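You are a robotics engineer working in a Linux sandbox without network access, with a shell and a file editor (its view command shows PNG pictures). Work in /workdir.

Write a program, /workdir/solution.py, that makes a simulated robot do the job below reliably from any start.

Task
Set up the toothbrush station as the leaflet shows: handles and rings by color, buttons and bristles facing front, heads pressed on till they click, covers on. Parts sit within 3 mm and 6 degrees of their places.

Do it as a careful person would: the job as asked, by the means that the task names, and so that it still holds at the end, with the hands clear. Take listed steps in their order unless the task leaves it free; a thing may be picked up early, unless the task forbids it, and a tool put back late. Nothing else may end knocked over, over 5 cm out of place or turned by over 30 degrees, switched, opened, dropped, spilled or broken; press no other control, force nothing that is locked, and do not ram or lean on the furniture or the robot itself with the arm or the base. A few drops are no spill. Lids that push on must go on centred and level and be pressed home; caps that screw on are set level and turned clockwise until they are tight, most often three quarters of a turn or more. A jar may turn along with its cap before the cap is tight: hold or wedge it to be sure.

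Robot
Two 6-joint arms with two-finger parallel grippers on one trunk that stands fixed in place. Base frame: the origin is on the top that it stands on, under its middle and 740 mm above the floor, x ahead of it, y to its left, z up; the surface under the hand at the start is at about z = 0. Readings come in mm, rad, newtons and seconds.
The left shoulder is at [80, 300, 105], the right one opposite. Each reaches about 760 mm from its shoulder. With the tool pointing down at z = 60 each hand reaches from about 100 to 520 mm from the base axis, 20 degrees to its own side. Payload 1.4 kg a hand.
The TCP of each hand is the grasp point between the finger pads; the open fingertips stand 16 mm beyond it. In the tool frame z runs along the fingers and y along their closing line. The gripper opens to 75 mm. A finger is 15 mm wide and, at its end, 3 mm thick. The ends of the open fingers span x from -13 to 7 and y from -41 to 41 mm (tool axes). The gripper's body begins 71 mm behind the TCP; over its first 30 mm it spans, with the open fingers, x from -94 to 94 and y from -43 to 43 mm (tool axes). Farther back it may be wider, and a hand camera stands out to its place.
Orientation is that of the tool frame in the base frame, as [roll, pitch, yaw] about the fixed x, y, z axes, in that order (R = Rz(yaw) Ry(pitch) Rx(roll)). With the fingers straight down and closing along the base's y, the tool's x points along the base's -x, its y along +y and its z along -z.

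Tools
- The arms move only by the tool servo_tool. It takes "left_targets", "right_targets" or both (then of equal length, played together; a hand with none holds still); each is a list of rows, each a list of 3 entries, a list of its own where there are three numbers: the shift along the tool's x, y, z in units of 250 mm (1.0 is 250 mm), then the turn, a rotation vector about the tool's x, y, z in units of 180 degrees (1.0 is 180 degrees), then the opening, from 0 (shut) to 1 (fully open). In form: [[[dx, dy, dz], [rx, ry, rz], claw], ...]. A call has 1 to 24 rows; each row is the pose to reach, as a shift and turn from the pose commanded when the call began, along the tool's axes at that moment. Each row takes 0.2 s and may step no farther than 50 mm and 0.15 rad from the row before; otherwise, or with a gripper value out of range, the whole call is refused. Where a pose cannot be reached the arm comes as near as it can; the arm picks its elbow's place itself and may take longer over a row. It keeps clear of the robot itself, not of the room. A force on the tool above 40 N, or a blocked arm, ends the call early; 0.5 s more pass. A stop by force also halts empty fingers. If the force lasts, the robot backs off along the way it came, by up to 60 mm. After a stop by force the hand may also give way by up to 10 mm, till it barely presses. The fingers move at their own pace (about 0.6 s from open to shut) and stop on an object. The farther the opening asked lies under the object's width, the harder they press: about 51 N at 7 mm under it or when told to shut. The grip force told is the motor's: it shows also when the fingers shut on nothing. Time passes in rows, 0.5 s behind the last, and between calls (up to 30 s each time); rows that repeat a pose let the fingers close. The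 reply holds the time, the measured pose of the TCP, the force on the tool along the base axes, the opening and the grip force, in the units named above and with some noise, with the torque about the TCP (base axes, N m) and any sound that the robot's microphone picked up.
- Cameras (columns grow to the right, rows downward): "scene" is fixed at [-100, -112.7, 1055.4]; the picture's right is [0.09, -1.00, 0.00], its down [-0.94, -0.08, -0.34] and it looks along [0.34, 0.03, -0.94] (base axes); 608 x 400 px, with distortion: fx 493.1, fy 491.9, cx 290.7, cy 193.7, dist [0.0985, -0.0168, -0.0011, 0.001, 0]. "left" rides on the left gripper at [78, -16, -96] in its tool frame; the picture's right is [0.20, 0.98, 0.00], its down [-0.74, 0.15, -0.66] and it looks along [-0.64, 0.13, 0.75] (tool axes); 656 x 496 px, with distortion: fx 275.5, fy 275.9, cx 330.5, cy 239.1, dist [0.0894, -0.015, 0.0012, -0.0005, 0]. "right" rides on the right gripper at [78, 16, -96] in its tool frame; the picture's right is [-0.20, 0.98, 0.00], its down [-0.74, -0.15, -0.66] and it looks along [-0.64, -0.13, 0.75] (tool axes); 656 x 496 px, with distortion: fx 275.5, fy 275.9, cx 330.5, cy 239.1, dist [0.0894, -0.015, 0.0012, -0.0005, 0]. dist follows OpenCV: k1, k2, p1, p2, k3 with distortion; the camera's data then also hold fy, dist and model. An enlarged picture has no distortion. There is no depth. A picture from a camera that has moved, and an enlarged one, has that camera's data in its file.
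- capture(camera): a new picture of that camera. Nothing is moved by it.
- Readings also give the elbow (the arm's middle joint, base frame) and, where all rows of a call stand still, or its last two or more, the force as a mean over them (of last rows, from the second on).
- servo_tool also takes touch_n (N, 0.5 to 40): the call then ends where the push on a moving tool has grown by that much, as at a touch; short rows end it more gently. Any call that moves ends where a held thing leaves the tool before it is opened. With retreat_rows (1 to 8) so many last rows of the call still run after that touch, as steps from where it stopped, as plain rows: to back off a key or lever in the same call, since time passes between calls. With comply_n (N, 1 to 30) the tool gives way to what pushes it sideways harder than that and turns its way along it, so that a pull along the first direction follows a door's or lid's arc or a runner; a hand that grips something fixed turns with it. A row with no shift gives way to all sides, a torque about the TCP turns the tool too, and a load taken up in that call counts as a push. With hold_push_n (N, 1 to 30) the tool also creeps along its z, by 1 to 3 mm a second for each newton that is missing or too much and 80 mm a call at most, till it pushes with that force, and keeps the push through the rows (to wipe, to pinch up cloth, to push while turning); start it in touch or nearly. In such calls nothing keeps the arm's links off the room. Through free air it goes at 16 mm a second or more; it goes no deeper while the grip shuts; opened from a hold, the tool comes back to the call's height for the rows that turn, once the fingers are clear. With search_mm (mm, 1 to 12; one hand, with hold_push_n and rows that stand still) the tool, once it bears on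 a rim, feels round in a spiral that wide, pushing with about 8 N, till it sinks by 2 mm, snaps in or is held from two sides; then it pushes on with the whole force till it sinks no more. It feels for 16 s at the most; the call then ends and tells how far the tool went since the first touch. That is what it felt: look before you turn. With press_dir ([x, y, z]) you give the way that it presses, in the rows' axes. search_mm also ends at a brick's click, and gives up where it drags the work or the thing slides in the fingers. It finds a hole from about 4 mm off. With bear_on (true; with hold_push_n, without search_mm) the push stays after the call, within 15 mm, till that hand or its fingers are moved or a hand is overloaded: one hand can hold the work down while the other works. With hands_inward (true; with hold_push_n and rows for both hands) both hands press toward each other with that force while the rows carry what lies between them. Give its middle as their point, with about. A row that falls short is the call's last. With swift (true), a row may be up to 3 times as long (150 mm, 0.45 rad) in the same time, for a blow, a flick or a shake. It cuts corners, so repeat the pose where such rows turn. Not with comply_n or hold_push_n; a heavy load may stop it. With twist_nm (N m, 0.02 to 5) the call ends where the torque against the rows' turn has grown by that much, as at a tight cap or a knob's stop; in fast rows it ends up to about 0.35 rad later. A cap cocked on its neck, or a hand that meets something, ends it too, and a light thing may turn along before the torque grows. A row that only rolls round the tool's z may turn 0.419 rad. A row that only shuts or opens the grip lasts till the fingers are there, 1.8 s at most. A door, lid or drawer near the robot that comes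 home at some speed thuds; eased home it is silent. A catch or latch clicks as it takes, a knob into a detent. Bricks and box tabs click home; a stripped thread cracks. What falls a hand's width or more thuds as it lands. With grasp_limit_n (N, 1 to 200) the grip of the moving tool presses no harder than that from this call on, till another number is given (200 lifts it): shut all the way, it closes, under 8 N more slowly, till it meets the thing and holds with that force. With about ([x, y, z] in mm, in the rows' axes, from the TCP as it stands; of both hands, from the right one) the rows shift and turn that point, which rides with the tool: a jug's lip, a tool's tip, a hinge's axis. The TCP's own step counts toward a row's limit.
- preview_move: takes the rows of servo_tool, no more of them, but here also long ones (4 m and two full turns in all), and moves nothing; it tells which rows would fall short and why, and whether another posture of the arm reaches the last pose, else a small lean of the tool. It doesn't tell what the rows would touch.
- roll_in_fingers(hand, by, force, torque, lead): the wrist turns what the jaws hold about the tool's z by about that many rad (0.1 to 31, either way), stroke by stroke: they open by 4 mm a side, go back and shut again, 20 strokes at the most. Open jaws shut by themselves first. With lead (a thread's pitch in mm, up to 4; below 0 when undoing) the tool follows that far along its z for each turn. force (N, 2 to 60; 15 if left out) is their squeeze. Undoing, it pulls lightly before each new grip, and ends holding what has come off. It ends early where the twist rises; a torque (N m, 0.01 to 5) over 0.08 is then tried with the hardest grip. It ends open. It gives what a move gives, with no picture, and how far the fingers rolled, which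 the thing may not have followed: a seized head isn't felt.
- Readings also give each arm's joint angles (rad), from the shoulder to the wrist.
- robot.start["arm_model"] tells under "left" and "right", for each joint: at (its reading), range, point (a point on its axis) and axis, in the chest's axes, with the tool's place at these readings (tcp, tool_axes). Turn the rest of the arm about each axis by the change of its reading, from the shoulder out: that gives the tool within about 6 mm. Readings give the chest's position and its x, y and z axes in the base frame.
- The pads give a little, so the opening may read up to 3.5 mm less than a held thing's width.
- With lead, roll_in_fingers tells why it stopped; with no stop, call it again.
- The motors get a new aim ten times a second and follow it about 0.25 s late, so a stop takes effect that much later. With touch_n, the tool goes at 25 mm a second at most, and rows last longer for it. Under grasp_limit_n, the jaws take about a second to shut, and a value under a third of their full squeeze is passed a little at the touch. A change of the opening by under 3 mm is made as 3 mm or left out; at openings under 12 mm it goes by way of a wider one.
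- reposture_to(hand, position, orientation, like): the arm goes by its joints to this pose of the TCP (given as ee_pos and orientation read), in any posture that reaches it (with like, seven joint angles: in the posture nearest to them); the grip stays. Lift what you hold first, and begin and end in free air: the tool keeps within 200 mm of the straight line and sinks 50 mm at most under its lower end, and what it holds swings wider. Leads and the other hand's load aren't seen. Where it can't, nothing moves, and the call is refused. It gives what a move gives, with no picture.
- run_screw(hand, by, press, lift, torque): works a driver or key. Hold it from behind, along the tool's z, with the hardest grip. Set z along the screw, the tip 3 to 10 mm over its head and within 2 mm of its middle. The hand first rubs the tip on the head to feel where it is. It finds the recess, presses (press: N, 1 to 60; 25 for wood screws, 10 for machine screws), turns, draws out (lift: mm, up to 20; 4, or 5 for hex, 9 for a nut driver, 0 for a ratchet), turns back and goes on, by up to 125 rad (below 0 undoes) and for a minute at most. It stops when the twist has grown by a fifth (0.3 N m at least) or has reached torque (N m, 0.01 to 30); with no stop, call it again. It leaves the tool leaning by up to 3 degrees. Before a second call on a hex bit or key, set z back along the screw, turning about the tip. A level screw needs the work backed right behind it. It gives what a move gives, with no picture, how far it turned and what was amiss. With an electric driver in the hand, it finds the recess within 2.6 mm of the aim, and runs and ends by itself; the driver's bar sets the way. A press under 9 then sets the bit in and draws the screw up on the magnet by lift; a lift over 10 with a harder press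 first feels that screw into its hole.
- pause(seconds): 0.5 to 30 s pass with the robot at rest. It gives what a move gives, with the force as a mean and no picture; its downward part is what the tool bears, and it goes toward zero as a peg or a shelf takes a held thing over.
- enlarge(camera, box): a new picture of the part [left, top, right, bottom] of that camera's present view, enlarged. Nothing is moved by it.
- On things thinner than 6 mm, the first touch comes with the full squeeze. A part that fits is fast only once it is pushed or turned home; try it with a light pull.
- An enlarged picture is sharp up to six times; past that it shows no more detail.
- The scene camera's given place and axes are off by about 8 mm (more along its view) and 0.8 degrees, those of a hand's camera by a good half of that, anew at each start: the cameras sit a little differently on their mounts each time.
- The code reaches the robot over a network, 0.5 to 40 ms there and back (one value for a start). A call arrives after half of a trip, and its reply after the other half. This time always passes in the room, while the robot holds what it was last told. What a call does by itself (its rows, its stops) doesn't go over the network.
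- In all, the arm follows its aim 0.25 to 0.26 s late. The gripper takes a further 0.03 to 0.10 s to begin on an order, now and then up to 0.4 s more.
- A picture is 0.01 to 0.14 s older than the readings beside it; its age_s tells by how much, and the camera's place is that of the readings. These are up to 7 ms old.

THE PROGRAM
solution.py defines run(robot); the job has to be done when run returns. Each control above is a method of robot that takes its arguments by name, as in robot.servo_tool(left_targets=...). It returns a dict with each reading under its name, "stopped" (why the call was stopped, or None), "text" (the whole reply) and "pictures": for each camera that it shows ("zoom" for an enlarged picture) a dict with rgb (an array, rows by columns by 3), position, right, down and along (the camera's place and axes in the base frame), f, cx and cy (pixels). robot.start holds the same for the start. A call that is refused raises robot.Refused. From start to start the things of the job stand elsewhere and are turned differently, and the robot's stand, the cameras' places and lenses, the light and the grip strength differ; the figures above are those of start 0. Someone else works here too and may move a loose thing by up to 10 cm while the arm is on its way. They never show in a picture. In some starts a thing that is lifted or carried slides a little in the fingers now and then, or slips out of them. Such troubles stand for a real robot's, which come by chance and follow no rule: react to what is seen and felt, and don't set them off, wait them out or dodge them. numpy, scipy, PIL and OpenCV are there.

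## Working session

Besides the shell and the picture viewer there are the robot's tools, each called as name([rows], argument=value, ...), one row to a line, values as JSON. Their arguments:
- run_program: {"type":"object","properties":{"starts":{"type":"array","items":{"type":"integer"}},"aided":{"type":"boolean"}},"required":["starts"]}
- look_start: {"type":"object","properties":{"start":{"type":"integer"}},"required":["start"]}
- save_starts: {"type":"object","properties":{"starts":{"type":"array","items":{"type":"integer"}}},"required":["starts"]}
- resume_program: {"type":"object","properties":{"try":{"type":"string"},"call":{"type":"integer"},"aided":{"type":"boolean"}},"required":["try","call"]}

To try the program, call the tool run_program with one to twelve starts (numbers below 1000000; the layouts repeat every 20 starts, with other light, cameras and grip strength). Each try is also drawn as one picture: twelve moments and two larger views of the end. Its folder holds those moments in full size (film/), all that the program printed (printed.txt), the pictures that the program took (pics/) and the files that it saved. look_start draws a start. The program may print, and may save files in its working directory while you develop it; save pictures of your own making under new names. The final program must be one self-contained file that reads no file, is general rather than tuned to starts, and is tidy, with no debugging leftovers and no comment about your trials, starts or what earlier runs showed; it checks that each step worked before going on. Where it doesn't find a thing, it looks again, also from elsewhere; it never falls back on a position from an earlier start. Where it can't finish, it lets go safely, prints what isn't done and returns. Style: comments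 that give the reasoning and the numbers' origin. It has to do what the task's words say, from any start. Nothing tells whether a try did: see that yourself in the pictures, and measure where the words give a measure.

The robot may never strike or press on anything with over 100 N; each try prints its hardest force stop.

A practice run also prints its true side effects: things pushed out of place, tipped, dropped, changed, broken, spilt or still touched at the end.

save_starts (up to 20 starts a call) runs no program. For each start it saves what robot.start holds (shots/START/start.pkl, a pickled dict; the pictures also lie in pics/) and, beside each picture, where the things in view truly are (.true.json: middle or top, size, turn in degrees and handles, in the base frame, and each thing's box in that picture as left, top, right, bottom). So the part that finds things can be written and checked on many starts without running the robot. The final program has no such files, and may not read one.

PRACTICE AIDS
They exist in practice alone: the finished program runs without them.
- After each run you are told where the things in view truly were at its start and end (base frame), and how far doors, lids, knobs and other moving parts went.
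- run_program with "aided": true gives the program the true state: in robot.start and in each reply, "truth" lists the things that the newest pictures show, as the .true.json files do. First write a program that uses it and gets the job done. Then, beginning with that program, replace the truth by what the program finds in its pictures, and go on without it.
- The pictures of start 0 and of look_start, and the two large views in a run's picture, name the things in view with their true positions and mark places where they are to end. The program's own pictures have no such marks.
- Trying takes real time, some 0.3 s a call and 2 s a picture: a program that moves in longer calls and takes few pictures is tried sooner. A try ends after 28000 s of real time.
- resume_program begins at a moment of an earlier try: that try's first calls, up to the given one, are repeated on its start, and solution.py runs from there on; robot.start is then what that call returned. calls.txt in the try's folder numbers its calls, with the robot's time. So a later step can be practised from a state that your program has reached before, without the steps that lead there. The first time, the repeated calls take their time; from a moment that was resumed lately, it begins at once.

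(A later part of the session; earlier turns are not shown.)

```bash
cd /workdir; cat src/d_arm.py src/e_space.py
```

```text
# ----------------------------------------------------------------------------------------------
# Moving an arm and looking with its camera
# ----------------------------------------------------------------------------------------------
def camera_pose(shot):
    axes = np.array([shot["right"], shot["down"], shot["along"]]).T
    return pose(shot["position"], Rotation.from_matrix(axes).as_matrix())


class Arm:
    """One arm, driven by poses of where its tool truly is.

    Three things part a command from the true pose. Friction: a joint stops once its command leads
    it by less than a dead band, so each joint is commanded that much ahead. Play: a link that
    gravity doesn't load trails its motor. Encoder offsets: they are measured with the hand's
    camera and added to the readings.
    """
    # Dead bands (rad) backward and forward: command minus reading at the end of slow ramps.
    DEAD_BAND = np.array([[-11, -27, -19, -24, -20, -17], [11, 20, 17, 19, 21, 15]]) / 1000
    # A joint breaks loose in steps of 2 to 8 mrad, so it is left alone within half of one.
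    LEAST_STEP = np.array([1.3, 1.8, 2.0, 3.0, 3.5, 5.0]) / 1000
    # The scatter (rad) of the places at which the joints stick again.
    SCATTER = np.array([2.5, 2, 2, 2.5, 2.5, 4]) / 1000
    # In a fine move, 1 mm sideways counts as much as 2.5 mm of height or 2 degrees.
    WEIGHTS = np.array([1, 1, 0.4, 29, 29, 29])
    # Half the play (rad), seen by the camera when a motor turns back.
    PLAY = np.array([3.3, 0, 0, 0, 1.5, 0]) / 1000
    # N m per rad: torque over lead, measured by pressing the fingers on the station.
    STIFFNESS = np.array([80.0, 80, 80, 10, 10, 10])
    # While the arm stands still, its pictures can be moved into the other arm's frame by this pose.
    correction = None
    lead = np.zeros(6)  # the part of the joints' commands that exerts a force
    snapped = False  # whether a snap has been heard
    load = hold = None  # the part in the fingers, and its pose in the tool's frame

    def __init__(self, robot, side):
        self.robot, self.side = robot, side
        self.chain = Chain(robot.start["arm_model"][side], np.array(robot.start["chest position"]))
        self.band = self.DEAD_BAND.copy()
        self.offsets = np.zeros(6)
        self.claw = 1.0
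        self.white = np.ones(3)
        self.q = self.chain.home
        self.read(robot.start)
        self.command = self.reading
        self.lens = Picture(robot.start["pictures"][side], None)
        self.given_mount = inverse(self.chain.forward(self.motors)) @ camera_pose(robot.start["pictures"][side])
        self.mount = self.finger_mount = self.given_mount

    def read(self, reply):
        self.reply = reply
        self.reading = pose(reply[self.side + "_ee_pos"],
                            Rotation.from_euler("xyz", reply[self.side + "_orientation"]).as_matrix())
        # The joints read in steps of 1.5 mrad; the tool's position, good to 0.1 mm, refines them.
        q = np.array(reply[self.side + "_joint angles"])[Chain.MOVING]
        T, points, axes = self.chain.links(q)
        J = np.cross(axes, T[:3, 3] - points).T
        self.turned_to(q + J.T @ np.linalg.solve(J @ J.T + 200 ** 2 * np.eye(3), self.reading[:3, 3] - T[:3, 3]))
        self.opening = reply[self.side + "_opening"]
        self.force = np.array(reply[self.side + "_wrist_force"])

    def turned_to(self, motors):
        self.motors, self.q = motors, np.clip(self.q, motors - self.PLAY, motors + self.PLAY)

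    @property
    def tool(self):
        return self.chain.forward(self.q + self.offsets)

    def joints_for(self, T, near=None):
        """The motor angles that truly put the tool at T, and their margin to the joints' ends."""
        q, margin = self.chain.solve(T, None if near is None else near + self.offsets)
        q = q - self.offsets
        if margin > -1:
            margin = min((q - self.chain.limits[:, 0]).min(), (self.chain.limits[:, 1] - q).min())
        return q, margin

    def send(self, commands, **options):
        """Plays commanded poses as the rows of one call."""
        back = inverse(self.command)
        rows = [[list((back @ T)[:3, 3] / 250), list(rotvec((back @ T)[:3, :3]) / np.pi), self.claw]
                for T in commands]
        reply = self.robot.servo_tool(**{self.side + "_targets": rows}, **options)
        self.read(reply)
        self.correction = None
        self.snapped |= "heard: snap" in reply["text"]
        # After a stop the robot takes the measured pose as its command.
        self.command = self.reading if reply["stopped"] else commands[-1]
        if "out of reach" in reply["text"]:
            # A row that falls short leaves the command at some pose on the way: set it anew.
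            self.command = self.reading
            self.read(self.robot.reposture_to(hand=self.side, position=reply[self.side + "_ee_pos"],
                                              orientation=reply[self.side + "_orientation"],
                                              like=reply[self.side + "_joint angles"]))
            return "out of reach"
        if self.load is not None:
            self.load.pose = self.tool @ self.hold
            if self.opening < self.load.least_width / 2:
                part, self.load = self.load, None
                raise Lost("the %s slipped out of the fingers" % part.name)
        return reply["stopped"]

    def drive(self, aims, hold=1, **options):
        """Commands a list of joint angles as they are. Returns why it stopped, or None."""
        commands, self.lead = [], np.zeros(6)
        for aim in aims:
            goal = self.chain.forward(np.clip(aim, self.chain.limits[:, 0] + 0.004, self.chain.limits[:, 1] - 0.004))
            before = commands[-1] if commands else self.command
            distance, angle = gap(before, goal)
            parts = int(max(distance / 48, angle / 0.145)) + 1
            commands += [blend(before, goal, (i + 1) / parts) for i in range(parts)]
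        commands += commands[-1:] * hold
        for i in range(0, len(commands), 24):
            stopped = self.send(commands[i:i + 24], **options)
            if stopped:
                return stopped
        return None

    @property
    def aim(self):
        return self.chain.solve(self.command, self.q)[0]

    def follow(self, path, force=None, point=FINGERTIP, **options):
        """Runs through a list of joint angles, each joint commanded ahead by its dead band.

        By the end, a point of the tool exerts the force (N, base axes). Without one the arm is in
        free air, and the dead bands, which change with posture and load, are learnt on the way."""
        aim, last, way, run, aims = self.aim - self.lead, self.q, np.zeros(6), np.zeros(6), []
        lead = np.zeros(6) if force is None else self.lead_for(path[-1], force, point)
        for q, pushing in zip(path, np.linspace(self.lead, lead, len(path) + 1)[1:]):
            moving = (np.abs(q - last) > self.LEAST_STEP) | ((q - last) * way > 0)
            run = np.where(moving, np.where((q - last) * way > 0, run, 0) + q - last, run)
            way = np.sign(run)
            aim = np.where(moving, q + np.where(way > 0, self.band[1], self.band[0]), aim)
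            last = np.where(moving, q, last)
            aims.append(aim + pushing)
        stopped = self.drive(aims, **options)
        if not stopped:
            self.lead = lead
            self.q = np.where(np.abs(run) > 0.015, self.motors - way * self.PLAY, self.q)
            if force is None:
                self.learn(way, last)
        return stopped

    def learn(self, way, wanted):
        """Corrects the dead bands of the joints that went one way (+1, -1) toward wanted angles."""
        for side, used in enumerate((way < 0, way > 0)):
            learnt = self.band[side] + 0.55 * np.clip(wanted - self.q, -0.012, 0.012)
            learnt = np.clip(learnt, self.DEAD_BAND[side] - 0.025, self.DEAD_BAND[side] + 0.025)
            self.band[side] = np.where(used, learnt, self.band[side])

    def lead_for(self, q, force, point):
        """How far the joints' commands have to lead for a point of the tool to exert a force."""
        tool, points, axes = self.chain.links(q + self.offsets)
        return np.cross(axes, carry(tool, point) - points) @ force / 1000 / self.STIFFNESS

    def move(self, *goals, step=35.0, opening=None, **options):
        """Straight lines through the goals, step mm a row. Returns why it stopped, or None."""
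        if opening is not None:
            self.claw = float(np.clip(opening / 75, 0, 1))
        path, before, q = [], self.tool, self.q
        for goal in goals:
            distance, angle = gap(before, goal)
            rows = int(max(distance / step, angle / min(0.12, step / 150))) + 1
            for i in range(rows):
                q, margin = self.joints_for(blend(before, goal, (i + 1) / rows), q)
                if margin < -0.05:
                    raise Trouble("the %s arm can't reach %s" % (self.side, goal[:3, 3].round()))
                path.append(q)
            before = goal
        return self.follow(path, **options)

    def run_through(self, waypoints, pace=0.11):
        """Straight lines in joint space, pace rad a row and slower at the end."""
        path = []
        for a, b in zip(waypoints, waypoints[1:]):
            path += list(np.linspace(a, b, int(np.abs(b - a).max() / pace) + 2)[1:])
        before = path[-2] if len(path) > 1 else waypoints[0]
        return self.follow(path[:-1] + [before + share * (path[-1] - before) for share in (0.6, 0.9, 1.0)])

    def miss(self, goal, point):
        """The weighted shift of a point (tool frame) and turn that would take the tool to the goal."""
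        tool = self.tool
        return np.r_[carry(goal, point) - carry(tool, point), rotvec(goal[:3, :3] @ tool[:3, :3].T)] * self.WEIGHTS

    def nudge(self, goal, point=(0, 0, 0), learn=True):
        """A fine move of a few mm.

        Each joint that is stirred adds its scatter, so only the set of joints with the least expected
        error moves. The commands end in the middle of the dead bands, where nothing creeps."""
        tool, points, axes = self.chain.links(self.q + self.offsets)
        J = (np.hstack([np.cross(axes, carry(tool, point) - points), axes]) * self.WEIGHTS).T
        miss = self.miss(goal, point)
        steps = [np.linalg.lstsq(J * used, miss, rcond=1e-6)[0] * used
                 for used in map(np.array, itertools.product((0, 1), repeat=6))]
        step = min(steps[1:], key=lambda x: ((miss - J @ x) ** 2).sum() + ((J * self.SCATTER * (x != 0)) ** 2).sum())
        start, rest = np.where(step == 0, self.motors, self.q), self.band.mean(0)
        lead = np.select([step < 0, step > 0], self.band, rest)
        shares = np.linspace(0, 1, int(np.linalg.norm(miss[:3] / self.WEIGHTS[:3]) / 4) + 2)[1:]
        self.drive([start + share * step + lead for share in [*shares, 1, 1]] + [start + step + rest], hold=0)
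        if learn:
            self.learn(np.sign(step), start + step)

    def settle(self, goal, point=(0, 0, 0), within=0.65, tries=3):
        """Moves till the readings put a point of the tool within so many mm of its goal."""
        if np.linalg.norm(carry(goal, point) - carry(self.tool, point)) > 8 or gap(goal, self.tool)[1] > 0.05:
            self.move(goal, step=8)
        for _ in range(tries):
            if np.linalg.norm(self.miss(goal, point)) > within:
                self.nudge(goal, point)

    def press(self, goal, force, point):
        """Pushes straight down with a point of the tool, as if that stood at the goal.

        A command that simply lay below the point would bend the soft wrist and make the hand skid."""
        q = self.joints_for(goal, self.q)[0]
        lead = self.lead_for(q, -force * UP, point)
        rows = int(np.abs(lead - self.lead).max() / 0.04) + 2
        self.drive([q + self.band.mean(0) + pushing for pushing in np.linspace(self.lead, lead, rows + 1)[1:]])
        self.lead = lead

    def relax(self):
        """Stops pushing, without moving."""
        self.drive([self.motors + self.band.mean(0)])

    def grip(self, opening, **options):
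        """Moves only the fingers."""
        self.claw = float(np.clip(opening / 75, 0, 1))
        if opening:
            self.load = None
        self.send([self.command], **options)

    def look(self, around=None):
        """A picture from the hand's camera, enlarged to just show the points if there are any."""
        correction = np.eye(4) if self.correction is None else self.correction
        if around is None:
            shot = self.robot.capture(camera=self.side)["pictures"][self.side]
        else:
            size = self.lens.size
            pixels = np.clip(self.lens.pixels(carry(inverse(correction @ self.tool @ self.mount), around)), 0, size)
            low, high = pixels.min(0), pixels.max(0)
            half = size / 2 * np.clip(((high - low) / size).max(), 1 / 6, 1)
            middle = np.clip((low + high) / 2, half, size - half)
            box = [int(v) for v in np.r_[middle - half, middle + half]]
            shot = self.robot.enlarge(camera=self.side, box=box)["pictures"]["zoom"]
        # The arm creeps a little at rest, and the picture brings the newest reading with it.
        self.turned_to(self.chain.solve(camera_pose(shot) @ inverse(self.given_mount), self.q)[0])
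        tool = correction @ self.tool
        if self.load is not None:
            self.load.pose = tool @ self.hold
        return Picture(shot, tool @ self.mount, fingers_at(tool, self.opening), self.white)


# ----------------------------------------------------------------------------------------------
# Keeping clear
# ----------------------------------------------------------------------------------------------
def skin(pieces, spacing=13.0):
    """Points spread over the surfaces of convex pieces."""
    points = []
    for piece in pieces:
        if piece.planes is not None:
            for a, b, c in piece.corners[ConvexHull(piece.corners).simplices]:
                n = int(max(np.linalg.norm(edge) for edge in (b - a, c - a, c - b)) / spacing) + 1
                points += [a + (i * (b - a) + j * (c - a)) / n for i in range(n + 1) for j in range(n + 1 - i)]
    # One point to a cell, the outermost.
    points = np.array(points)
    points = points[np.argsort(-np.linalg.norm(points - points.mean(0), axis=1))]
    return points[np.unique(np.floor(points / spacing), axis=0, return_index=True)[1]]


FINGER_SKIN = {side: np.vstack([skin(FINGERS[side][:1], 6), skin(FINGERS[side][1:])]) for side in (-1, 1)}
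PALM_SKIN = {side: np.vstack([skin(PALM, 18), skin([CAMERAS[side]])]) for side in CAMERAS}


def beam(a, b, radius):
    """A piece that wraps a link from a to b."""
    ball = radius * np.vstack([np.eye(3), -np.eye(3), 0.58 * (2 * slab((1, 1), (-0.5, 0.5))[::4])]) * 1.1
    return Piece(np.vstack([a + ball, b + ball]))


Choice = collections.namedtuple("Choice", "mark poses note")


class Space:
    """Measures how far an arm, with what it holds, stays from a set of things."""
    ENOUGH = 25.0  # mm: more than this isn't told apart

    def __init__(self, arm, things, held=None):
        """held is a thing whose pose is given in the tool's frame."""
        self.arm = arm
        self.solids = [(inverse(thing.pose), piece) for thing in things for piece in thing.pieces
                       if piece.planes is not None]
        self.middles = np.array([carry(inverse(back), piece.middle) for back, piece in self.solids])
        self.radii = np.array([piece.radius for _, piece in self.solids])
        self.load = np.zeros((0, 3)) if held is None else carry(held.pose, skin(held.pieces, 9))

    def gap_to(self, points, radius=0.0):
        least = self.ENOUGH
        near = np.linalg.norm(points[:, None] - self.middles, axis=2) < self.radii + self.ENOUGH + radius
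        for i in np.flatnonzero(near.any(0)):
            back, piece = self.solids[i]
            depth = carry(back, points[near[:, i]]) @ piece.planes[:, :3].T + piece.planes[:, 3]
            least = min(least, depth.max(1).min() - radius)
        return least

    def clearance(self, q, opening):
        """The least gap (mm) at these motor angles."""
        tool, joints, _ = self.arm.chain.links(q + self.arm.offsets)
        local = np.vstack([FINGER_SKIN[side] + [0, side * opening / 2, 0] for side in (-1, 1)]
                          + [PALM_SKIN[self.arm.side]])
        points = carry(tool, np.vstack([local, self.load]))
        links = np.vstack([np.linspace(joints[2], joints[3], 6), joints[4:]])
        camera = carry(tool, CAMERAS[self.arm.side].middle)
        return min(self.gap_to(points), self.gap_to(links, 42), self.own_gap(tool) + 4, camera[2] - 40, points[:, 2].min() + 12)

    def own_gap(self, tool):
        """How far the hand stays from where the robot stops it to spare its own shoulder and foot plate.

        The limits are fitted to what preview_move tells, and widened by the 8 mm that commands lead."""
        camera, palm = carry(tool, [CAMERAS[self.arm.side].middle, [-36, 0, -39]]) - self.arm.chain.base
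        return min(np.linalg.norm(camera - np.clip(camera, 0, [0, 0, 95])) - 83,
                   np.linalg.norm(palm - np.clip(palm, 0, [0, 0, 110])) - 140,
                   np.linalg.norm(camera - np.clip(camera, [-25, -100, 0], [45, 100, 35])) - 41)

    def comfortable(self, T):
        """Motor angles for T, and a mark from 0 (at a limit) to 1; negative if it is out of reach."""
        q, margin = self.arm.joints_for(T)
        # Commands lead by 0.03 rad, and with the elbow under 0.6 rad from straight the arm jitters.
        return q, min(1.0, (margin - 0.05) / 0.15, (q[2] - 0.6) / 0.3)

    def best(self, options, opening, least=4.0):
        """Of (cost, poses) or (cost, poses, note) options, the one whose poses are the easiest to reach
        and the clearest, or None if none keeps least mm clear."""
        winner, top = None, -np.inf
        for cost, poses, *note in sorted(options, key=lambda option: option[0]):
            if 2 - cost <= top:
                break
            comfort, clear = 1.0, 18.0
            for T in poses:
                q, mark = self.comfortable(T)
                comfort = min(comfort, mark)
                clear = min(clear, self.clearance(q, opening)) if mark > 0 else 0
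                if clear < least or comfort + clear / 18 - cost <= top:
                    break
            else:
                top = comfort + clear / 18 - cost
                winner = Choice(top, poses, note[0] if note else None)
        return winner

    def ways_out(self, q):
        """Motor angles with the hand higher than at q, leaning or drawn in where it has to be."""
        T = self.arm.chain.forward(q + self.arm.offsets)
        azimuth, tilt = attitude_of(T)
        inward = unit((self.arm.chain.base - T[:3, 3]) * [1, 1, 0])
        ways = []
        for lift in (45, 100, 160, 220):
            for pull, lean in ((0, 0), (0, 12), (40, 0), (40, 12), (80, 12), (80, 25), (130, 25)):
                point = T[:3, 3] + lift * UP + pull * inward
                q, mark = self.comfortable(hand_pose(point, azimuth, min(tilt + lean, 50)))
                if mark > 0 and point[2] < 340:
                    ways.append(q)
                    break
        return ways

    def hubs(self):
        """Motor angles with the hand high over the table, all round the arm's front."""
        poses = [hand_pose(self.arm.chain.base + reach * heading(azimuth) + height * UP, azimuth, tilt)
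                 for azimuth in range(-60, 91, 25) for reach, height, tilt in ((240, 210, 12), (300, 300, 45), (420, 260, 36))]
        return [q for q, mark in map(self.comfortable, poses) if mark > 0]

    def route(self, goal, opening):
        """Waypoints from where the arm stands to the motor angles goal, on straight lines in joint space, or None.

        It is the shortest way that keeps 15 mm clear, or else 9 or 4, but for its very ends."""
        nodes = np.array([self.arm.q, goal] + self.ways_out(self.arm.q) + self.ways_out(goal) + self.hubs())
        gaps = {}

        def clearance(q):
            return gaps[q.tobytes()] if q.tobytes() in gaps else gaps.setdefault(q.tobytes(), self.clearance(q, opening))

        def clear(a, b, wanted):
            line = np.linspace(a, b, int(np.abs(b - a).max() / 0.035) + 2)
            return all(clearance(q) >= min(wanted, *(clearance(end) - 2 + 15 * np.abs(q - end).max() for end in nodes[:2]))
                       for q in [*line[2::4], *line])

        for wanted in (15, 9, 4):
            lengths = np.abs(nodes[:, None] - nodes) @ [1, 1, 1, 1, 0.3, 0.3] + 0.05
            while True:
                before, way = dijkstra(lengths, indices=1, return_predecessors=True)[1], [0]
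                if before[0] < 0:
                    break
                while way[-1] != 1:
                    way.append(before[way[-1]])
                legs = [sorted(leg) for leg in zip(way, way[1:])]
                blocked = next((leg for leg in legs if not clear(*nodes[leg], wanted)), None)
                if blocked is None:
                    return list(nodes[way])
                lengths[blocked, blocked[::-1]] = np.inf
        return None
```

```bash
cd /workdir; cat src/f_calibrate.py src/g_bench.py src/g_find.py
```

```text
# ----------------------------------------------------------------------------------------------
# Calibration. The station's four printed rings are the target.
# ----------------------------------------------------------------------------------------------
def find_station(picture):
    """The station's pose, from at least three of its rings in one picture, or None."""
    spots = {colour: picture.spots(colour + " print", 40, (BAR_TOP, BAR_TOP), (260, -110), 270, 29)[:3]
             for colour in COLOURS}
    guesses = []
    for i, j in itertools.combinations(range(4), 2):
        for (_, a), (_, b) in itertools.product(spots[COLOURS[i]], spots[COLOURS[j]]):
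            pitch = (b - a) / (j - i)
            score = sum(max([s for s, place in spots[colour] if np.linalg.norm(place - a - (k - i) * pitch) < 9],
                            default=0) for k, colour in enumerate(COLOURS))
            if 50 < np.linalg.norm(pitch) < 80:
                guesses.append((score + 0.01 * (j - i), a + (1.5 - i) * pitch + BAR_TOP * UP, pitch))
    for _, middle, pitch in sorted(guesses, key=lambda guess: -guess[0])[:3]:
        # A wrong pitch tells that the camera is higher or lower than it was thought to be.
        middle = picture.eye + (middle - picture.eye) * 64 / np.linalg.norm(pitch)
        station = Thing(STATION, upright(middle, np.degrees(np.arctan2(pitch[1], pitch[0]))) @ pose(-ROW_MIDDLE))
        fit([(picture, station)], [Freedom(station, 15, 4, middle)], (7, 5, 3, 2, 1, 1))
        if sum(picture.support(station, paints=[colour + " print"])[0] > 0.7 for colour in COLOURS) >= 3:
            return station.pose
    return None


def cast_of(picture, station):
    """The colour, scaled to 1, of the station's white top, or None where too little of it shows."""
    x, y = np.meshgrid([-122, -64, 0, 64, 122], np.linspace(18, 58, 9))
    points = carry(station, np.c_[x.ravel(), y.ravel(), np.full(x.size, BAR_TOP)])
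    pixels = picture.project(points)
    colours = picture.sample(pixels)
    usable = picture.shows(pixels) & ~picture.hidden(points, []) & (colours.max(1) < 0.98) & (colours.min(1) > 0.25)
    return np.median(colours[usable] / colours[usable, 1:2], axis=0) if usable.sum() >= 6 else None


def fit_mount(arm, pictures):
    """Finds where the camera sits on the hand from the open fingers in its pictures."""
    fingers = fingers_at(np.eye(4), 75.0)
    views = [copy.copy(picture) for picture in pictures]
    for view in views:
        view.pose, view.hand = arm.given_mount, []
    fit([(view, finger) for view in views for finger in fingers], [Freedom(views, 8, 0.2)], (12, 8, 4, 2, 1, 1))
    if max(min(view.support(finger)[0] for finger in fingers) for view in views) < 0.7:
        raise Trouble("the %s camera doesn't show its fingers" % arm.side)
    arm.mount = arm.finger_mount = views[0].pose


def fit_offsets(arms, sightings):
    """Finds the encoder offsets that make all sightings of the station agree.

    A sighting is (arm, motor angles, the station's pose seen from the camera, the number of the
    place at which the station stood). Returns the station's pose at the last place."""
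    places = sorted({place for *_, place in sightings})
    first = {place: arm.chain.forward(q + arm.offsets) @ arm.mount @ seen for arm, q, seen, place in sightings}
    # Offsets are 1 to 3 degrees. The fingers fix the camera but for a small turn about their tips.
    spread = np.r_[np.radians([2.5] * 6 + [0.6] * 3), [0.5] * 3]

    def unpack(x):
        for arm, part in zip(arms, x[:24].reshape(2, 12) * spread):
            arm.offsets = part[:6]
            arm.mount = pose(FINGERTIP + part[9:], rot(part[6:9])) @ pose(-FINGERTIP) @ arm.finger_mount
        return {place: upright([first[place][0, 3] + dx, first[place][1, 3] + dy, 0], yaw_of(first[place]) + turn)
                for place, (dx, dy, turn) in zip(places, x[24:].reshape(-1, 3))}

    def misfit(x):
        stations, misses = unpack(x), [x[:24]]
        for arm, q, seen, place in sightings:
            T = arm.chain.forward(q + arm.offsets) @ arm.mount @ seen
            # Play in the gears leaves about 1.5 mm and 0.5 degrees unexplained.
            misses += [(carry(T, ROW_MIDDLE) - carry(stations[place], ROW_MIDDLE)) / 1.5,
                       np.degrees(cv2.Rodrigues(T[:3, :3] @ stations[place][:3, :3].T)[0].ravel()) / 0.5]
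        return np.concatenate(misses)

    result = least_squares(misfit, np.zeros(24 + 3 * len(places)), loss="soft_l1", f_scale=2.0, max_nfev=30)
    return unpack(result.x)[places[-1]], result.fun[24:].reshape(-1, 6)


# ----------------------------------------------------------------------------------------------
# The bench: both arms, what is known of the things, and the moves that all steps share
# ----------------------------------------------------------------------------------------------
PARKS = {"left": hand_pose([290, 270, 220], -5, 20), "right": hand_pose([270, -370, 190], -20, 15)}
SUNDRIES_GROUND = np.array([285.0, -470.0, 0.0])  # the right half of the table, within the right arm's reach


class Bench:
    def __init__(self, robot):
        self.left, self.right = self.arms = [Arm(robot, side) for side in ("left", "right")]
        self.sightings, self.station_moves = [], 0
        self.station, self.tray = Thing(STATION, None), Thing(TRAY, None)
        self.handles = [Handle(colour, self.station) for colour in COLOURS]
        self.rings = [Ring(handle) for handle in self.handles]
        self.heads = [Head(handle) for handle in self.handles]
        self.covers = [Cover(head) for head in self.heads]
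        insert = Insert(self.station)
        self.sundries = [insert, Tumbler(insert), Paste(insert), Floss(insert)]
        self.parts = self.handles + self.rings + self.heads + self.covers + self.sundries  # in the leaflet's order
        # Zones stand in for things until they have been found, and for the leaflet's easel.
        self.zones = {
            "trunk": Thing([Piece(lathe((0, 100), (45, 100), count=12)), Piece(lathe((0, 50), (900, 50), count=12))],
                           np.eye(4)),
            "leaflet": zone((400, 600), (-750, -140), 300, 0.58),
            "leaflet's end": zone((445, 600), (-140, -100), 300, 0.58),
            "brushes": zone((330, 430), (-20, 420), 146),
            "sundries": zone((190, 370), (-660, -290), 92),
            "station": zone((120, 440), (-350, 400), 72),
        }

    @property
    def things(self):
        """What has been found."""
        return [thing for thing in [self.station, self.tray] + self.parts if thing.pose is not None]

    def stack(self, part):
        """The seated parts of the brush to which a part belongs, or of the insert."""
        def root(member):
            return member if member.carrier is self.station else root(member.carrier)
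        return [other for other in self.parts if other.seated and other is not part and root(other) is root(part)]

    def touching(self, part):
        """A part and the things that the fingers come too near for a clearance check when they seat it."""
        return [part] + ([part.carrier] if part in self.sundries else self.stack(part))

    def other(self, arm):
        return self.right if arm is self.left else self.left

    def nearer(self, point):
        """The arm that serves a place: the row of brushes parts their grounds."""
        return self.right if point[1] < carry(self.station.pose, ROW_MIDDLE)[1] - 20 else self.left

    def home_of(self, part):
        """The middle of the ground on which to begin looking for a part that hasn't been seen yet."""
        return SUNDRIES_GROUND if part in self.sundries else carry(self.tray.pose, [0, -100, 0])

    def make_way(self, arm):
        """Parks the other arm if it is on this arm's ground."""
        other = self.other(arm)
        if self.nearer(other.tool[:3, 3] - 30 * heading(-90 if arm is self.right else 90)) is arm:
            self.park(other)

    def space(self, arm, ignoring=(), extra=(), alone=False):
        """The arm's surroundings, the other arm among them unless that is yet to make way."""
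        other = self.other(arm)
        things = self.things + list(self.zones.values()) + list(extra)
        things.append(Thing([Piece(lathe((0, 100), (140, 100), count=12))], pose(other.chain.base)))
        if not alone:
            tool, joints, _ = other.chain.links(other.q + other.offsets)
            things += fingers_at(tool, other.opening) + [Thing(PALM + [CAMERAS[other.side]], tool)]
            things.append(Thing([beam(joints[i], joints[i + 1], 42) for i in range(1, 5)], np.eye(4)))
        load = None if arm.load is None or arm.load in ignoring else Thing(arm.load.pieces, arm.hold)
        return Space(arm, [thing for thing in things if thing not in [arm.load, *ignoring]], load)

    def travel(self, arm, goal, opening=None, yielding=False):
        """Takes the hand to a pose on a clear way. The other arm yields if there is none."""
        q, mark = self.space(arm).comfortable(goal)
        if mark < -1:
            raise Trouble("the %s arm can't reach %s" % (arm.side, goal[:3, 3].round()))
        widest = max(arm.opening, opening or 0)
        route = self.space(arm).route(q, widest)
        if route is None and not yielding:
            self.park(self.other(arm), yielding=True)
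            route = self.space(arm).route(q, widest)
        if route is None:
            raise Trouble("the %s arm finds no clear way" % arm.side)
        if opening is not None:
            arm.claw = min(1.0, opening / 75)
        stopped = arm.run_through(route)
        if stopped:
            raise Trouble("the %s arm was stopped on its way: %s" % (arm.side, stopped))

    def park(self, arm, yielding=False):
        if gap(arm.tool, PARKS[arm.side])[0] > 20:
            self.travel(arm, PARKS[arm.side], yielding=yielding)

    def radial(self, arm, point):
        offset = point - arm.chain.base
        return np.degrees(np.arctan2(offset[1], offset[0]))

    def view(self, arm, point, distance, azimuth=None, tilt=20):
        """Points the open hand at a point from about that distance and attitude; False if it can't."""
        azimuth = self.radial(arm, point) if azimuth is None else azimuth
        options = [(abs(turn) / 50 + abs(lean) / 25 + abs(more) / 60,
                    [hand_pose(point, azimuth + turn, tilt + lean) @ pose([10, 0, -distance - more])])
                   for turn in (0, -15, 15, -35, 35) for lean in (0, 8, -8, 16, -16, 25) for more in (0, -25, 30, 70)]
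        choice = self.space(arm).best(options, 75, least=12)
        if choice:
            self.travel(arm, choice.poses[0], 75)
        return choice is not None

    # ------------------------------------------------------------------------------------------
    def sight_station(self, arm, picture):
        """Looks for the station in a picture and adds it to the calibration. True if it was there."""
        where = find_station(picture)
        if where is None:
            return False
        if self.station.pose is not None:
            # Before it is calibrated an arm may misplace the station by 25 mm, later by a third of that.
            tolerance = 10 if sum(seen[0] is arm for seen in self.sightings) >= 4 else 25
            ends = [SOCKETS["blue"], SOCKETS["orange"]]
            if np.linalg.norm((carry(where, ends) - carry(self.station.pose, ends))[:, :2], axis=1).max() > tolerance:
                self.station_moves += 1
        self.sightings.append((arm, arm.q, inverse(picture.pose) @ where, self.station_moves))
        where = fit_offsets(self.arms, self.sightings)[0]
        for part in self.parts:
            if part.seated:
                part.pose = where @ inverse(self.station.pose) @ part.pose
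        self.station.pose = where
        return True

    def calibrate(self, arm, attitudes):
        """Views the station with these (distance, azimuth from the shoulder's, tilt) in turn."""
        seen = 0
        for distance, turn, tilt in attitudes:
            middle = carry(self.station.pose, ROW_MIDDLE)
            if self.view(arm, middle, distance, self.radial(arm, middle) + turn, tilt):
                seen += self.sight_station(arm, arm.look())
        return seen

    def wake(self, arm, places):
        """Raises the hand, finds its camera's mount and colour cast, and looks for the station."""
        start = arm.tool
        inward = unit((arm.chain.base - start[:3, 3]) * [1, 1, 0])
        # The left fingers start beside the handles, so up comes first; the right ones, near the leaflet.
        arm.move(hand_pose(start[:3, 3] + 75 * UP + (30 if arm is self.right else 0) * inward, 0, 18), step=20)
        pictures = [Picture(arm.robot.start["pictures"][arm.side], None)]
        for place in places:
            if self.view(arm, np.array([*place, BAR_TOP]), 170, tilt=15):
                pictures.append(arm.look())
                fit_mount(arm, pictures)
                pictures[-1].pose = arm.tool @ arm.mount
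                where = find_station(pictures[-1])
                if where is not None:
                    cast = cast_of(pictures[-1], where)
                    arm.white = arm.white if cast is None else cast
                    return self.sight_station(arm, pictures[-1])
        return False

    def locate_station(self, arm):
        """Finds the station anew, starting where it was last seen."""
        middle = carry(self.station.pose, ROW_MIDDLE)
        for shift, turn in (((0, 0), 0), ((0, 0), 30), ((0, -80), -25), ((70, 30), 0), ((-70, 30), 0)):
            point = middle + [*shift, 0]
            if self.view(arm, point, 150, self.radial(arm, point) + turn) and self.sight_station(arm, arm.look()):
                return
        raise Trouble("the station can't be found")


# ----------------------------------------------------------------------------------------------
# Finding parts
# ----------------------------------------------------------------------------------------------
def extent(pieces, where, margin=0.0):
    corners = np.vstack([piece.corners for piece in pieces])
    low, high = corners.min(0) - margin, corners.max(0) + margin
    return carry(where, cube((low + high) / 2, (high - low) / 2))


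def narrowing(doubt):
    """The reaches of a fit's rounds for a thing that may be doubt mm off."""
    return [reach for reach in (12, 9, 6, 4) if reach <= 1.3 * doubt] + [2.5, 1.5, 0.8, 0.6]


def blob_middle(part, where):
    return carry(where, np.mean(part.blob.heights) * UP + part.blob.ahead * FRONT)


def identify(picture, part, poses, known):
    """Fits a part from each of the poses in turn. Returns the best support and pose."""
    best = 0.0, None
    for i, where in enumerate(poses):
        seen = Thing(part.pieces, where)
        fit([(picture, seen)], [Freedom(seen, (8, 8, 2), (0.6, 0.6, 15))], narrowing(part.blob.diameter / 2.6), known)
        share, count = picture.support(seen, known)
        if share > best[0] and count > 35:
            best = share, seen.pose
        if best[0] > 0.9 or (i > 1 and best[0] < 0.25):
            break
    return best


def scan(bench, arm, wanted, around, reach, standard=0.62, picture=None):
    """Looks for parts from where the arm stands: patches of their paint in a wide picture, each then
    checked in an enlarged one. Returns the parts that weren't found."""
    picture, missing, tried = picture or arm.look(), list(wanted), set()
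    for part in wanted:
        known = [thing for thing in bench.things if thing not in missing]
        others = [thing for thing in known if isinstance(thing, Part)]

        def unexplained(poses):
            middle = blob_middle(part, poses[0])
            return ((type(part), part.paint, *middle) not in tried and not picture.hidden(middle[None], others)[0]
                    and all(np.linalg.norm((other.pose[:3, 3] - middle)[:2]) > 15 for other in others))

        for poses in itertools.islice(filter(unexplained, part.guesses(picture, around, reach)), 4):
            tried.add((type(part), part.paint, *blob_middle(part, poses[0])))
            close = arm.look(extent(part.pieces, poses[0], 14))
            share, where = identify(close, part, poses, known)
            log('  scan',part.name,poses[0][:2,3],round(share,2),where is not None and (where[:3,3],round(yaw_of(where))),close.n)
            if share > standard:
                part.pose = where
                missing.remove(part)
                break
    return missing


def search(bench, part, standard):
    """Finds a part anew: from over the place where it was last seen, then from round about."""
    last = part.pose[:3, 3] * [1, 1, 0] if part.pose is not None else bench.home_of(part)
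    arm = bench.nearer(last)
    bench.make_way(arm)
    ahead = unit(last - arm.chain.base)
    for forth, aside, turn in ((25, 0, 0), (25, -70, -25), (25, 70, 25), (110, 0, 0), (-60, 0, 35), (25, 0, -60),
                               (25, 0, 60)):
        point = last + forth * ahead + aside * np.cross(UP, ahead) + 20 * UP
        if bench.view(arm, point, 110 + part.height / 2, bench.radial(arm, point) + turn, 18):
            if not scan(bench, arm, [part], last, 170, standard):
                return
    raise Lost("the %s can't be found" % part.name)


def examine(bench, arm, part, doubt):
    """Refines the pose of a part that is within doubt mm of where it is thought to be. Returns its support."""
    picture = arm.look(extent(part.pieces, part.pose, doubt + 2))
    others, share, where = [thing for thing in bench.things if thing is not part], 0.0, None
    # A fit can settle on the wrong edges, so a poor one is begun again from the sides.
    for shift in [0 * UP] + [0.8 * doubt * heading(azimuth) for azimuth in range(0, 360, 60)]:
        seen = Thing(part.pieces, shifted(part.pose, shift))
        if arm.load is part:
            freedom = in_fingers(arm, seen, doubt)
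        else:
            freedom = Freedom(seen, (doubt, doubt, 2), (0.8, 0.8, 1.5 * doubt))
        fit([(picture, seen)], [freedom], narrowing(doubt), others)
        share, where = max((share, where), (picture.support(seen, others)[0], seen.pose), key=lambda each: each[0])
        if share > 0.8:
            break
    log('  examine',part.name,seen.pose[:3,3],round(yaw_of(seen.pose),1),round(lean_of(seen.pose),1),'moved',freedom.moved[:3],np.degrees(freedom.moved[3:]),round(share,2),shift.any(),picture.n)
    if share > 0.45:
        part.pose = where
        if arm.load is part:
            arm.hold = inverse(arm.tool) @ part.pose
    return share


def in_fingers(arm, thing, doubt):
    """How a held thing can move: hardly along the closing line, and it turns most easily round that."""
    return Freedom(thing, (doubt, 0.3 + doubt / 5, doubt), (doubt, 2 * doubt, doubt), arm.tool[:3, 3], arm.tool[:3, :3])


def check_neighbours(bench, arm, part):
    """Finds again the loose parts near a part that are no longer where they were."""
    picture, gone = arm.look(), []
    for other in bench.parts:
        if other is part or other.seated or other.pose is None or gap(other.pose, part.pose)[0] > 200:
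            continue
        middle, half = blob_middle(other, other.pose), other.blob.diameter / 2
        points = np.vstack([cube(middle, half + 3), middle])
        rest = [thing for thing in bench.parts if thing is not other and thing.pose is not None]
        if picture.shows(picture.project(points), 10).all() and not picture.hidden(points, rest).any():
            # Allowing for the arm's errors, some of its paint has to show within 10 mm.
            probes = middle + np.array(list(itertools.product((-10, -5, 0, 5, 10), repeat=3)))
            if np.nanmean(picture.painted(picture.project(probes), other.paint)) < 0.03:
                gone.append(other)
    if gone:
        log('  gone',[other.name for other in gone],picture.n)
        scan(bench, arm, gone, part.pose[:3, 3], 200, picture=picture)
```

```bash
cd /workdir; cat src/h_station.py src/j_job.py; cat dev/env.py dev/harness.py dev/job.py; cat solution.py
```

```text
# ----------------------------------------------------------------------------------------------
# Step 1: the station
# ----------------------------------------------------------------------------------------------
def survey_brushes(bench):
    """Finds the handles, from their row the tray, and then what else stands on it."""
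    arm = bench.left
    for point, azimuth in (((370, 190), -10), ((370, 110), -20), ((360, 280), 0), ((370, 190), -45), ((370, 190), 25)):
        missing = [handle for handle in bench.handles if handle.pose is None]
        if missing and bench.view(arm, np.array([*point, 50.0]), 190, azimuth, 28):
            scan(bench, arm, missing, (380, 190), 220)
    feet = [handle.pose[:3, 3] for handle in bench.handles if handle.pose is not None]
    if len(feet) < 4:
        raise Trouble("the handles can't be found")
    feet = np.array(sorted(feet, key=lambda foot: -foot[1]))
    row = feet[3] - feet[0]
    tray = bench.tray.pose = upright(feet.mean(0) * [1, 1, 0], np.degrees(np.arctan2(row[1], row[0])))
    # Bins and cloths stand some way past the tray's left rim.
    bench.zones["bins"] = Thing([Piece(slab((300, 400), (0, 150), at=(-335, -60)))], tray)
    bench.zones["brushes"] = Thing([Piece(slab((200, 16), (0, 71), at=(0, -64))),
                                    Piece(slab((250, 130), (0, 35), at=(0, -150)))], tray)


def survey_small_parts(bench):
    """Finds the rings, covers and heads, so that the hand can keep clear of them."""
    arm = bench.left
    for place, turn in (((0, -115), 0), ((0, -30), 0), ((-70, -90), 20), ((70, -90), -20), ((0, -190), 40)):
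        missing = [part for part in bench.rings + bench.covers + bench.heads if part.pose is None]
        point = carry(bench.tray.pose, [*place, 20])
        if missing and bench.view(arm, point, 140, yaw_of(bench.tray.pose) + 85 + turn, 15):
            scan(bench, arm, missing, carry(bench.tray.pose, [0, -110, 0]), 190)
    del bench.zones["brushes"]


def survey_sundries(bench):
    arm = bench.right
    for shift, turn in (((15, 20), 0), ((15, -80), 0), ((0, 70), -35), ((40, -20), 35), ((0, -140), 25)):
        missing = [part for part in bench.sundries if part.pose is None]
        point = SUNDRIES_GROUND + [*shift, 30]
        if missing and bench.view(arm, point, 165, bench.radial(arm, point) + turn, 16):
            scan(bench, arm, missing, SUNDRIES_GROUND, 210)
    if all(part.pose is not None for part in bench.sundries):
        del bench.zones["sundries"]


def station_goal(bench):
    """Where the station is best worked on: its front along the tray's right rim."""
    rim = carry(bench.tray.pose, [[125, 37, 0], [125, -213, 0]])[:, 1].min()
    # 15 mm from the rim; its near end 30 mm from the trunk's foot.
    return upright([215.0, rim - 85.0, 0], 180)


def drag_station(bench, waypoints):
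    """Grips the station's bar with the right hand and slides it toward the last waypoint, as far as
    the wrist can roll."""
    arm, station = bench.right, bench.station
    path = [station.pose]
    for waypoint in waypoints:
        distance, angle = gap(path[-1], waypoint)
        path += [blend(path[-1], waypoint, share)
                 for share in np.linspace(0, 1, int(max(distance / 12, angle / 0.09)) + 2)[1:]]
    # The tips go 18 mm down the bar's sides, which keeps them over the fence.
    grips = [hand_pose(ROW_MIDDLE - 2 * UP, azimuth, 0) for azimuth in (0, 180)]
    space = bench.space(arm, [station, bench.zones.get("station")])

    def steps(grip):
        for i, where in enumerate(path):
            q, mark = space.comfortable(where @ grip)
            if mark < 0.3 or space.clearance(q, 60 if i else 75) < 5:
                return i
        return len(path)

    grip = max(grips, key=steps)
    path = path[:steps(grip)]
    if len(path) < 2:
        raise Trouble("the station's bar can't be gripped")
    bench.travel(arm, shifted(station.pose @ grip, 55 * UP), 75)
    seen = Thing(STATION, station.pose)
    picture = arm.look()
    fit([(picture, seen)], [Freedom(seen, (5, 5, 3), (1, 1, 2), carry(seen.pose, ROW_MIDDLE))], (6, 4, 2, 1))
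    if picture.support(seen)[0] < 0.6:
        return
    goal = upright(seen.pose[:3, 3], yaw_of(seen.pose)) @ grip
    arm.settle(shifted(goal, 25 * UP), within=2)
    arm.move(goal, step=8)
    arm.grip(0)
    log('gripped',arm.opening, seen.pose[:3,3],station.pose[:3,3],len(path))
    bench.station_moves += 1
    if abs(arm.opening - 56) < 5:
        height = (arm.tool[2, 3] - (path[0] @ grip)[2, 3]) * UP
        lag, twist = np.zeros(3), 0.0
        # The soft wrist trails by up to 15 mm and 8 degrees: each stretch makes up for the last one's lag.
        for stretch in [path[i:i + 4] for i in range(1, len(path), 4)] + [path[-1:]] * 3:
            goals = [shifted(where @ grip, height) for where in stretch]
            pull = 3 * unit((goals[-1][:3, 3] - arm.tool[:3, 3]) * [1, 1, 0])
            stopped = arm.move(*[pose(T[:3, 3] + lag, rot(twist * UP) @ T[:3, :3]) for T in goals], step=20, force=pull)
            log('  drag',goals[-1][:3,3]-arm.tool[:3,3],np.degrees(rotvec(goals[-1][:3,:3]@arm.tool[:3,:3].T)),arm.force,round(arm.opening,1),stopped)
            lag = np.clip(lag + 0.7 * (goals[-1][:3, 3] - arm.tool[:3, 3]) * [1, 1, 0], -20, 20)
            twist = np.clip(twist + 0.7 * rotvec(goals[-1][:3, :3] @ arm.tool[:3, :3].T)[2], -0.2, 0.2)
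            if stopped:
                break
        arm.drive([arm.motors])
        station.pose = upright((arm.tool @ inverse(grip))[:3, 3] * [1, 1, 0], yaw_of(arm.tool @ inverse(grip)))
    arm.grip(75)
    arm.move(shifted(arm.tool, 55 * UP), step=15)


def place_station(bench):
    """Slides the station on the table until it faces the brush tray."""
    goal = station_goal(bench)
    # Turning, it sweeps a circle of 152 mm: that fits between the trays, the trunk and the leaflet.
    hub = np.array([240.0, goal[1, 3] - 77.0, 0])
    for _ in range(7):
        now = bench.station.pose
        distance, angle = gap(now, goal)
        log('station',now[:3,3],yaw_of(now),'goal',goal[:3,3])
        if distance < 12 and angle < np.radians(4):
            return
        turning = [upright(hub, yaw_of(now)), upright(hub, 180)] if angle > np.radians(12) else []
        drag_station(bench, turning + [goal])
        bench.locate_station(bench.right)
    raise Trouble("the station can't be turned toward the tray")


def set_up(bench):
    left, right = bench.arms
    if not bench.wake(right, [(260, -110), (260, -40), (260, -200), (200, -110), (320, -110)]):
        raise Trouble("the station can't be found")
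    bench.calibrate(right, [(130, -45, 20), (130, 45, 20), (150, 0, 42), (90, 0, 8)])
    bench.park(right)
    bench.wake(left, [carry(bench.station.pose, ROW_MIDDLE)[:2] + [0, shift] for shift in (0, 60, 120)])
    bench.calibrate(left, [(170, -30, 35), (150, 25, 30)])
    survey_brushes(bench)
    bench.park(left)
    place_station(bench)
    survey_sundries(bench)
    del bench.zones["station"]
    bench.calibrate(left, [(130, -20, 20), (140, -45, 38), (120, 25, 25), (70, -10, 30)])
    survey_small_parts(bench)


# ----------------------------------------------------------------------------------------------
# The job
# ----------------------------------------------------------------------------------------------
def put_aside(bench, arm):
    """Stands whatever an arm holds on a free place."""
    part = arm.load
    if part is not None:
        grip, space = Grip(0, inverse(arm.hold), arm.opening), bench.space(arm, [part])
        for where in free_places(bench, arm, part):
            there = best_turn(space, part, where, grip, 45, bench.radial(arm, where[:3, 3]))
            if there:
                return set_down(bench, arm, there.note)
        raise Trouble("there is no free place for the %s" % part.name)


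def fit_part(bench, part):
    """Gets a part onto its place, whatever has to be done over again. Returns why it failed, or None."""
    lost, why = part.pose is None, None
    for attempt in range(7):
        # A part that is hard to make out in this light gets by with less support the next time.
        standard = 0.7 if attempt < 2 else 0.56
        try:
            for arm in bench.arms:
                put_aside(bench, arm)
            if lost:
                search(bench, part, standard - 0.05)
            lost = False
            (regrip if engaged(part) else fetch)(bench, part, standard)
            seat(bench, part)
            check(bench, part)
            return None
        except Trouble as trouble:
            lost, why = lost or isinstance(trouble, Lost), str(trouble)
            log('  TROUBLE',why,getattr(bench.left.robot,'n',0))
    return why


def run(robot):
    bench = Bench(robot)
    set_up(bench)
    for part in bench.parts:
        fit_part(bench, part)
# loads the sources into the caller's globals:  exec(open('/workdir/dev/env.py').read())
import sys,time,pickle,glob,os
sys.path.insert(0,'/workdir/dev')
for _f in sorted(glob.glob('/workdir/src/*.py')): exec(compile(open(_f).read(),_f,'exec'))
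np.set_printoptions(precision=2,suppress=True,linewidth=200)
def log(*a):
    with open('log.txt','a') as f: print(*a,file=f)
def truth(reply,name):
    return [t for t in reply['truth'] if name in t['name']]
def draw(pic,things,scale=1.0,color=(0,255,255),im=None):
    if im is None: im=(np.clip(pic.levels[0][...,::-1],0,1)*255).astype(np.uint8).copy()
    for t in things:
        for p in t.pieces:
            X,_=pic.outline(t,p,things)
            if len(X):
                for u in pic.project(X): cv2.circle(im,(int(u[0]*8),int(u[1]*8)),8,color,-1,16,3)
    return im if scale==1 else cv2.resize(im,None,fx=scale,fy=scale,interpolation=cv2.INTER_AREA)
exec(open('/workdir/dev/harness.py').read())
def overlay(pic,things,others=(),reach=1.0):
    im=(np.clip(pic.levels[0][...,::-1],0,1)**0.7*255).astype(np.uint8).copy()
    for t in things:
        for p in t.pieces:
            if not p.paint: continue
            X,N=pic.outline(t,p,list(things)+list(others))
            if len(X):
                f,w=pic.edges(X,N,p.paint,reach)
                for u,v,k in zip(pic.project(X),f,w):
                    good=k>0.5 and np.linalg.norm(u-v)<1+0.3*pic.focal[0]/np.linalg.norm(X[0]-pic.eye)
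                    cv2.circle(im,(int(u[0]*8),int(u[1]*8)),10,(0,255,0) if good else (0,255,255) if k>0.5 else (0,0,255),-1,16,3)
    return im
def profile(pic,T,hs,r0,span=4,px=12):
    """rectified picture of the plane through the axis facing the camera (x right, h up)"""
    away=unit((T[:3,3]-pic.eye)-T[:3,2]*((T[:3,3]-pic.eye)@T[:3,2])); side=np.cross(away,T[:3,2])
    xs=np.arange(-r0-span,r0+span,1/px); H=np.arange(hs[1],hs[0],-1/px)
    P=T[:3,3]+xs[None,:,None]*side+H[:,None,None]*T[:3,2]
    im=(np.clip(pic.sample(pic.project(P))[...,::-1],0,1)**0.7*255).astype(np.uint8).copy()
    for h in range(int(np.ceil(hs[0])),int(hs[1])+1):
        y=int((hs[1]-h)*px); cv2.line(im,(0,y),(10 if h%5 else 22,y),(0,255,255),1)
        if h%5==0: cv2.putText(im,str(h),(24,y+4),0,.4,(0,255,255))
    for x in range(-int(r0+span),int(r0+span)+1):
        u=int((x+r0+span)*px); cv2.line(im,(u,0),(u,8 if x%5 else 18),(0,255,255),1)
    return im
exec(open('/workdir/dev/shape.py').read())
exec(open('/workdir/dev/job.py').read())
# dev wrapper: counts calls, logs, checkpoints
import traceback
class Spy:
    def __init__(s,robot,n=0): s._r=robot; s.n=n; s.start=robot.start; s.Refused=robot.Refused; s.truth={}; s.cost={}; s.last=robot.start; s.note(robot.start)
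    def note(s,r):
        s.last=r
        if 'truth' in r: s.seen=r['truth']
    def __getattr__(s,k):
        if k.startswith('_'): raise AttributeError(k)
        f=getattr(s._r,k)
        def g(**a):
            s.n+=1; t=time.time(); r=f(**a); s.note(r); c=s.cost.setdefault(k,[0,0]); c[0]+=1; c[1]+=time.time()-t; return r
        return g
def checkpoint(bench,name):
    spy=bench.left.robot
    for a in bench.arms: a.robot=None
    import pickle as P
    class Pk(P.Pickler):
        def persistent_id(s,o): return ('cls',o.__name__) if isinstance(o,type) and globals().get(o.__name__) is o else None
    with open(f'{name}.ckpt','wb') as f: Pk(f).dump((spy.n,bench))
    for a in bench.arms: a.robot=spy
    log('CHECKPOINT',name,'call',spy.n,'clock',spy.last.get('clock'),{k:(v[0],round(v[1])) for k,v in spy.cost.items()},'cpu',round(time.process_time()))
def restore(robot,path):
    import pickle as P
    class Up(P.Unpickler):
        def persistent_load(s,p): return globals()[p[1]]
    n,bench=Up(open(path,'rb')).load(); spy=Spy(robot,n)
    for a in bench.arms: a.robot=spy
    return bench
def guarded(f):
    def run(robot):
        try: f(robot)
        except Exception: log(traceback.format_exc()); print(traceback.format_exc()[-300:])
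    return run
_look=Arm.look
def _saving_look(self,*a,**k):
    p=_look(self,*a,**k); spy=self.robot
    if isinstance(spy,Spy):
        os.makedirs('looks',exist_ok=True); shot=next(iter(spy.last['pictures'].values())); p.n=spy.n
        d={k:v for k,v in shot.items() if k!='rgb'}; d['png']=cv2.imencode('.png',np.asarray(shot['rgb']))[1]
        pickle.dump((d,p.pose,self.tool,self.opening,self.white,self.side,spy.last.get('truth')),open(f'looks/{spy.n:04d}.pkl','wb'))
    return p
Arm.look=_saving_look
_send=Arm.send
def _logging_send(self,*a,**k):
    r=_send(self,*a,**k)
    if r and isinstance(self.robot,Spy): log('   STOP call',self.robot.n,self.side,r,self.tool[:3,3],self.force)
    return r
Arm.send=_logging_send
def rundir(run,start=''): return sorted(glob.glob(f'/workdir/runs/{int(run):03d}_start{start}' + ('*' if start=='' else '')))[-1]
def load(run,start,n):
    d,T,tool,opening,white,side,tr=pickle.load(open(f'{rundir(run,start)}/looks/{n:04d}.pkl','rb')); d['rgb']=cv2.imdecode(d['png'],1)
    p=Picture(d,T,fingers_at(tool,opening),white); p.tool=tool; p.side=side; p.truth=tr; p.n=n; return p
def looks(run,start): return [int(f[-8:-4]) for f in sorted(glob.glob(f'{rundir(run,start)}/looks/*.pkl'))]

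def report(bench,part):
    """truth of a part against its carrier (aided runs)"""
    seen=getattr(bench.left.robot,'seen',None)
    if seen:
        near=[t for t in seen if np.linalg.norm(np.array(t['centre'][:2])-part.pose[:2,3])<30 or 'station' in t['name']]
        log('  TRUTH',[(t['name'].split()[-1],*[round(v) for v in t['centre']],round(t['yaw']),t['tilt']) for t in near])
def job(bench,first,last=20,stop=True):
    for i,part in list(enumerate(bench.parts))[first:last]:
        log('PART',part.name)
        if isinstance(part.carrier,Part) and not part.carrier.seated: log('SKIPPED',part.name); continue
        why=fit_part(bench,part); log('DONE' if why is None else 'FAILED',part.name,why)
        if part.pose is not None: report(bench,part)
        checkpoint(bench,'p%d'%i)
        if why and stop: break
def refresh(bench):
    """take over the present class constants and shapes"""
    fresh=[Handle(c,bench.station) for c in COLOURS]; ins=Insert(bench.station)
    fresh=fresh+[Ring(h) for h in fresh]+[Head(h) for h in fresh]+[Cover(Head(h)) for h in fresh]+[ins,Tumbler(ins),Paste(ins),Floss(ins)]
    for old,new in zip(bench.parts,fresh):
        for k,v in vars(new).items():
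            if k not in ('pose','carrier','seat','seated'): setattr(old,k,v)
    bench.tray.pieces=TRAY; bench.station.pieces=STATION
exec(open('/workdir/dev/env.py').read())
@guarded
def run(robot):
    bench=Bench(Spy(robot)); set_up(bench); checkpoint(bench,'setup')
    job(bench,0,stop=False)
```

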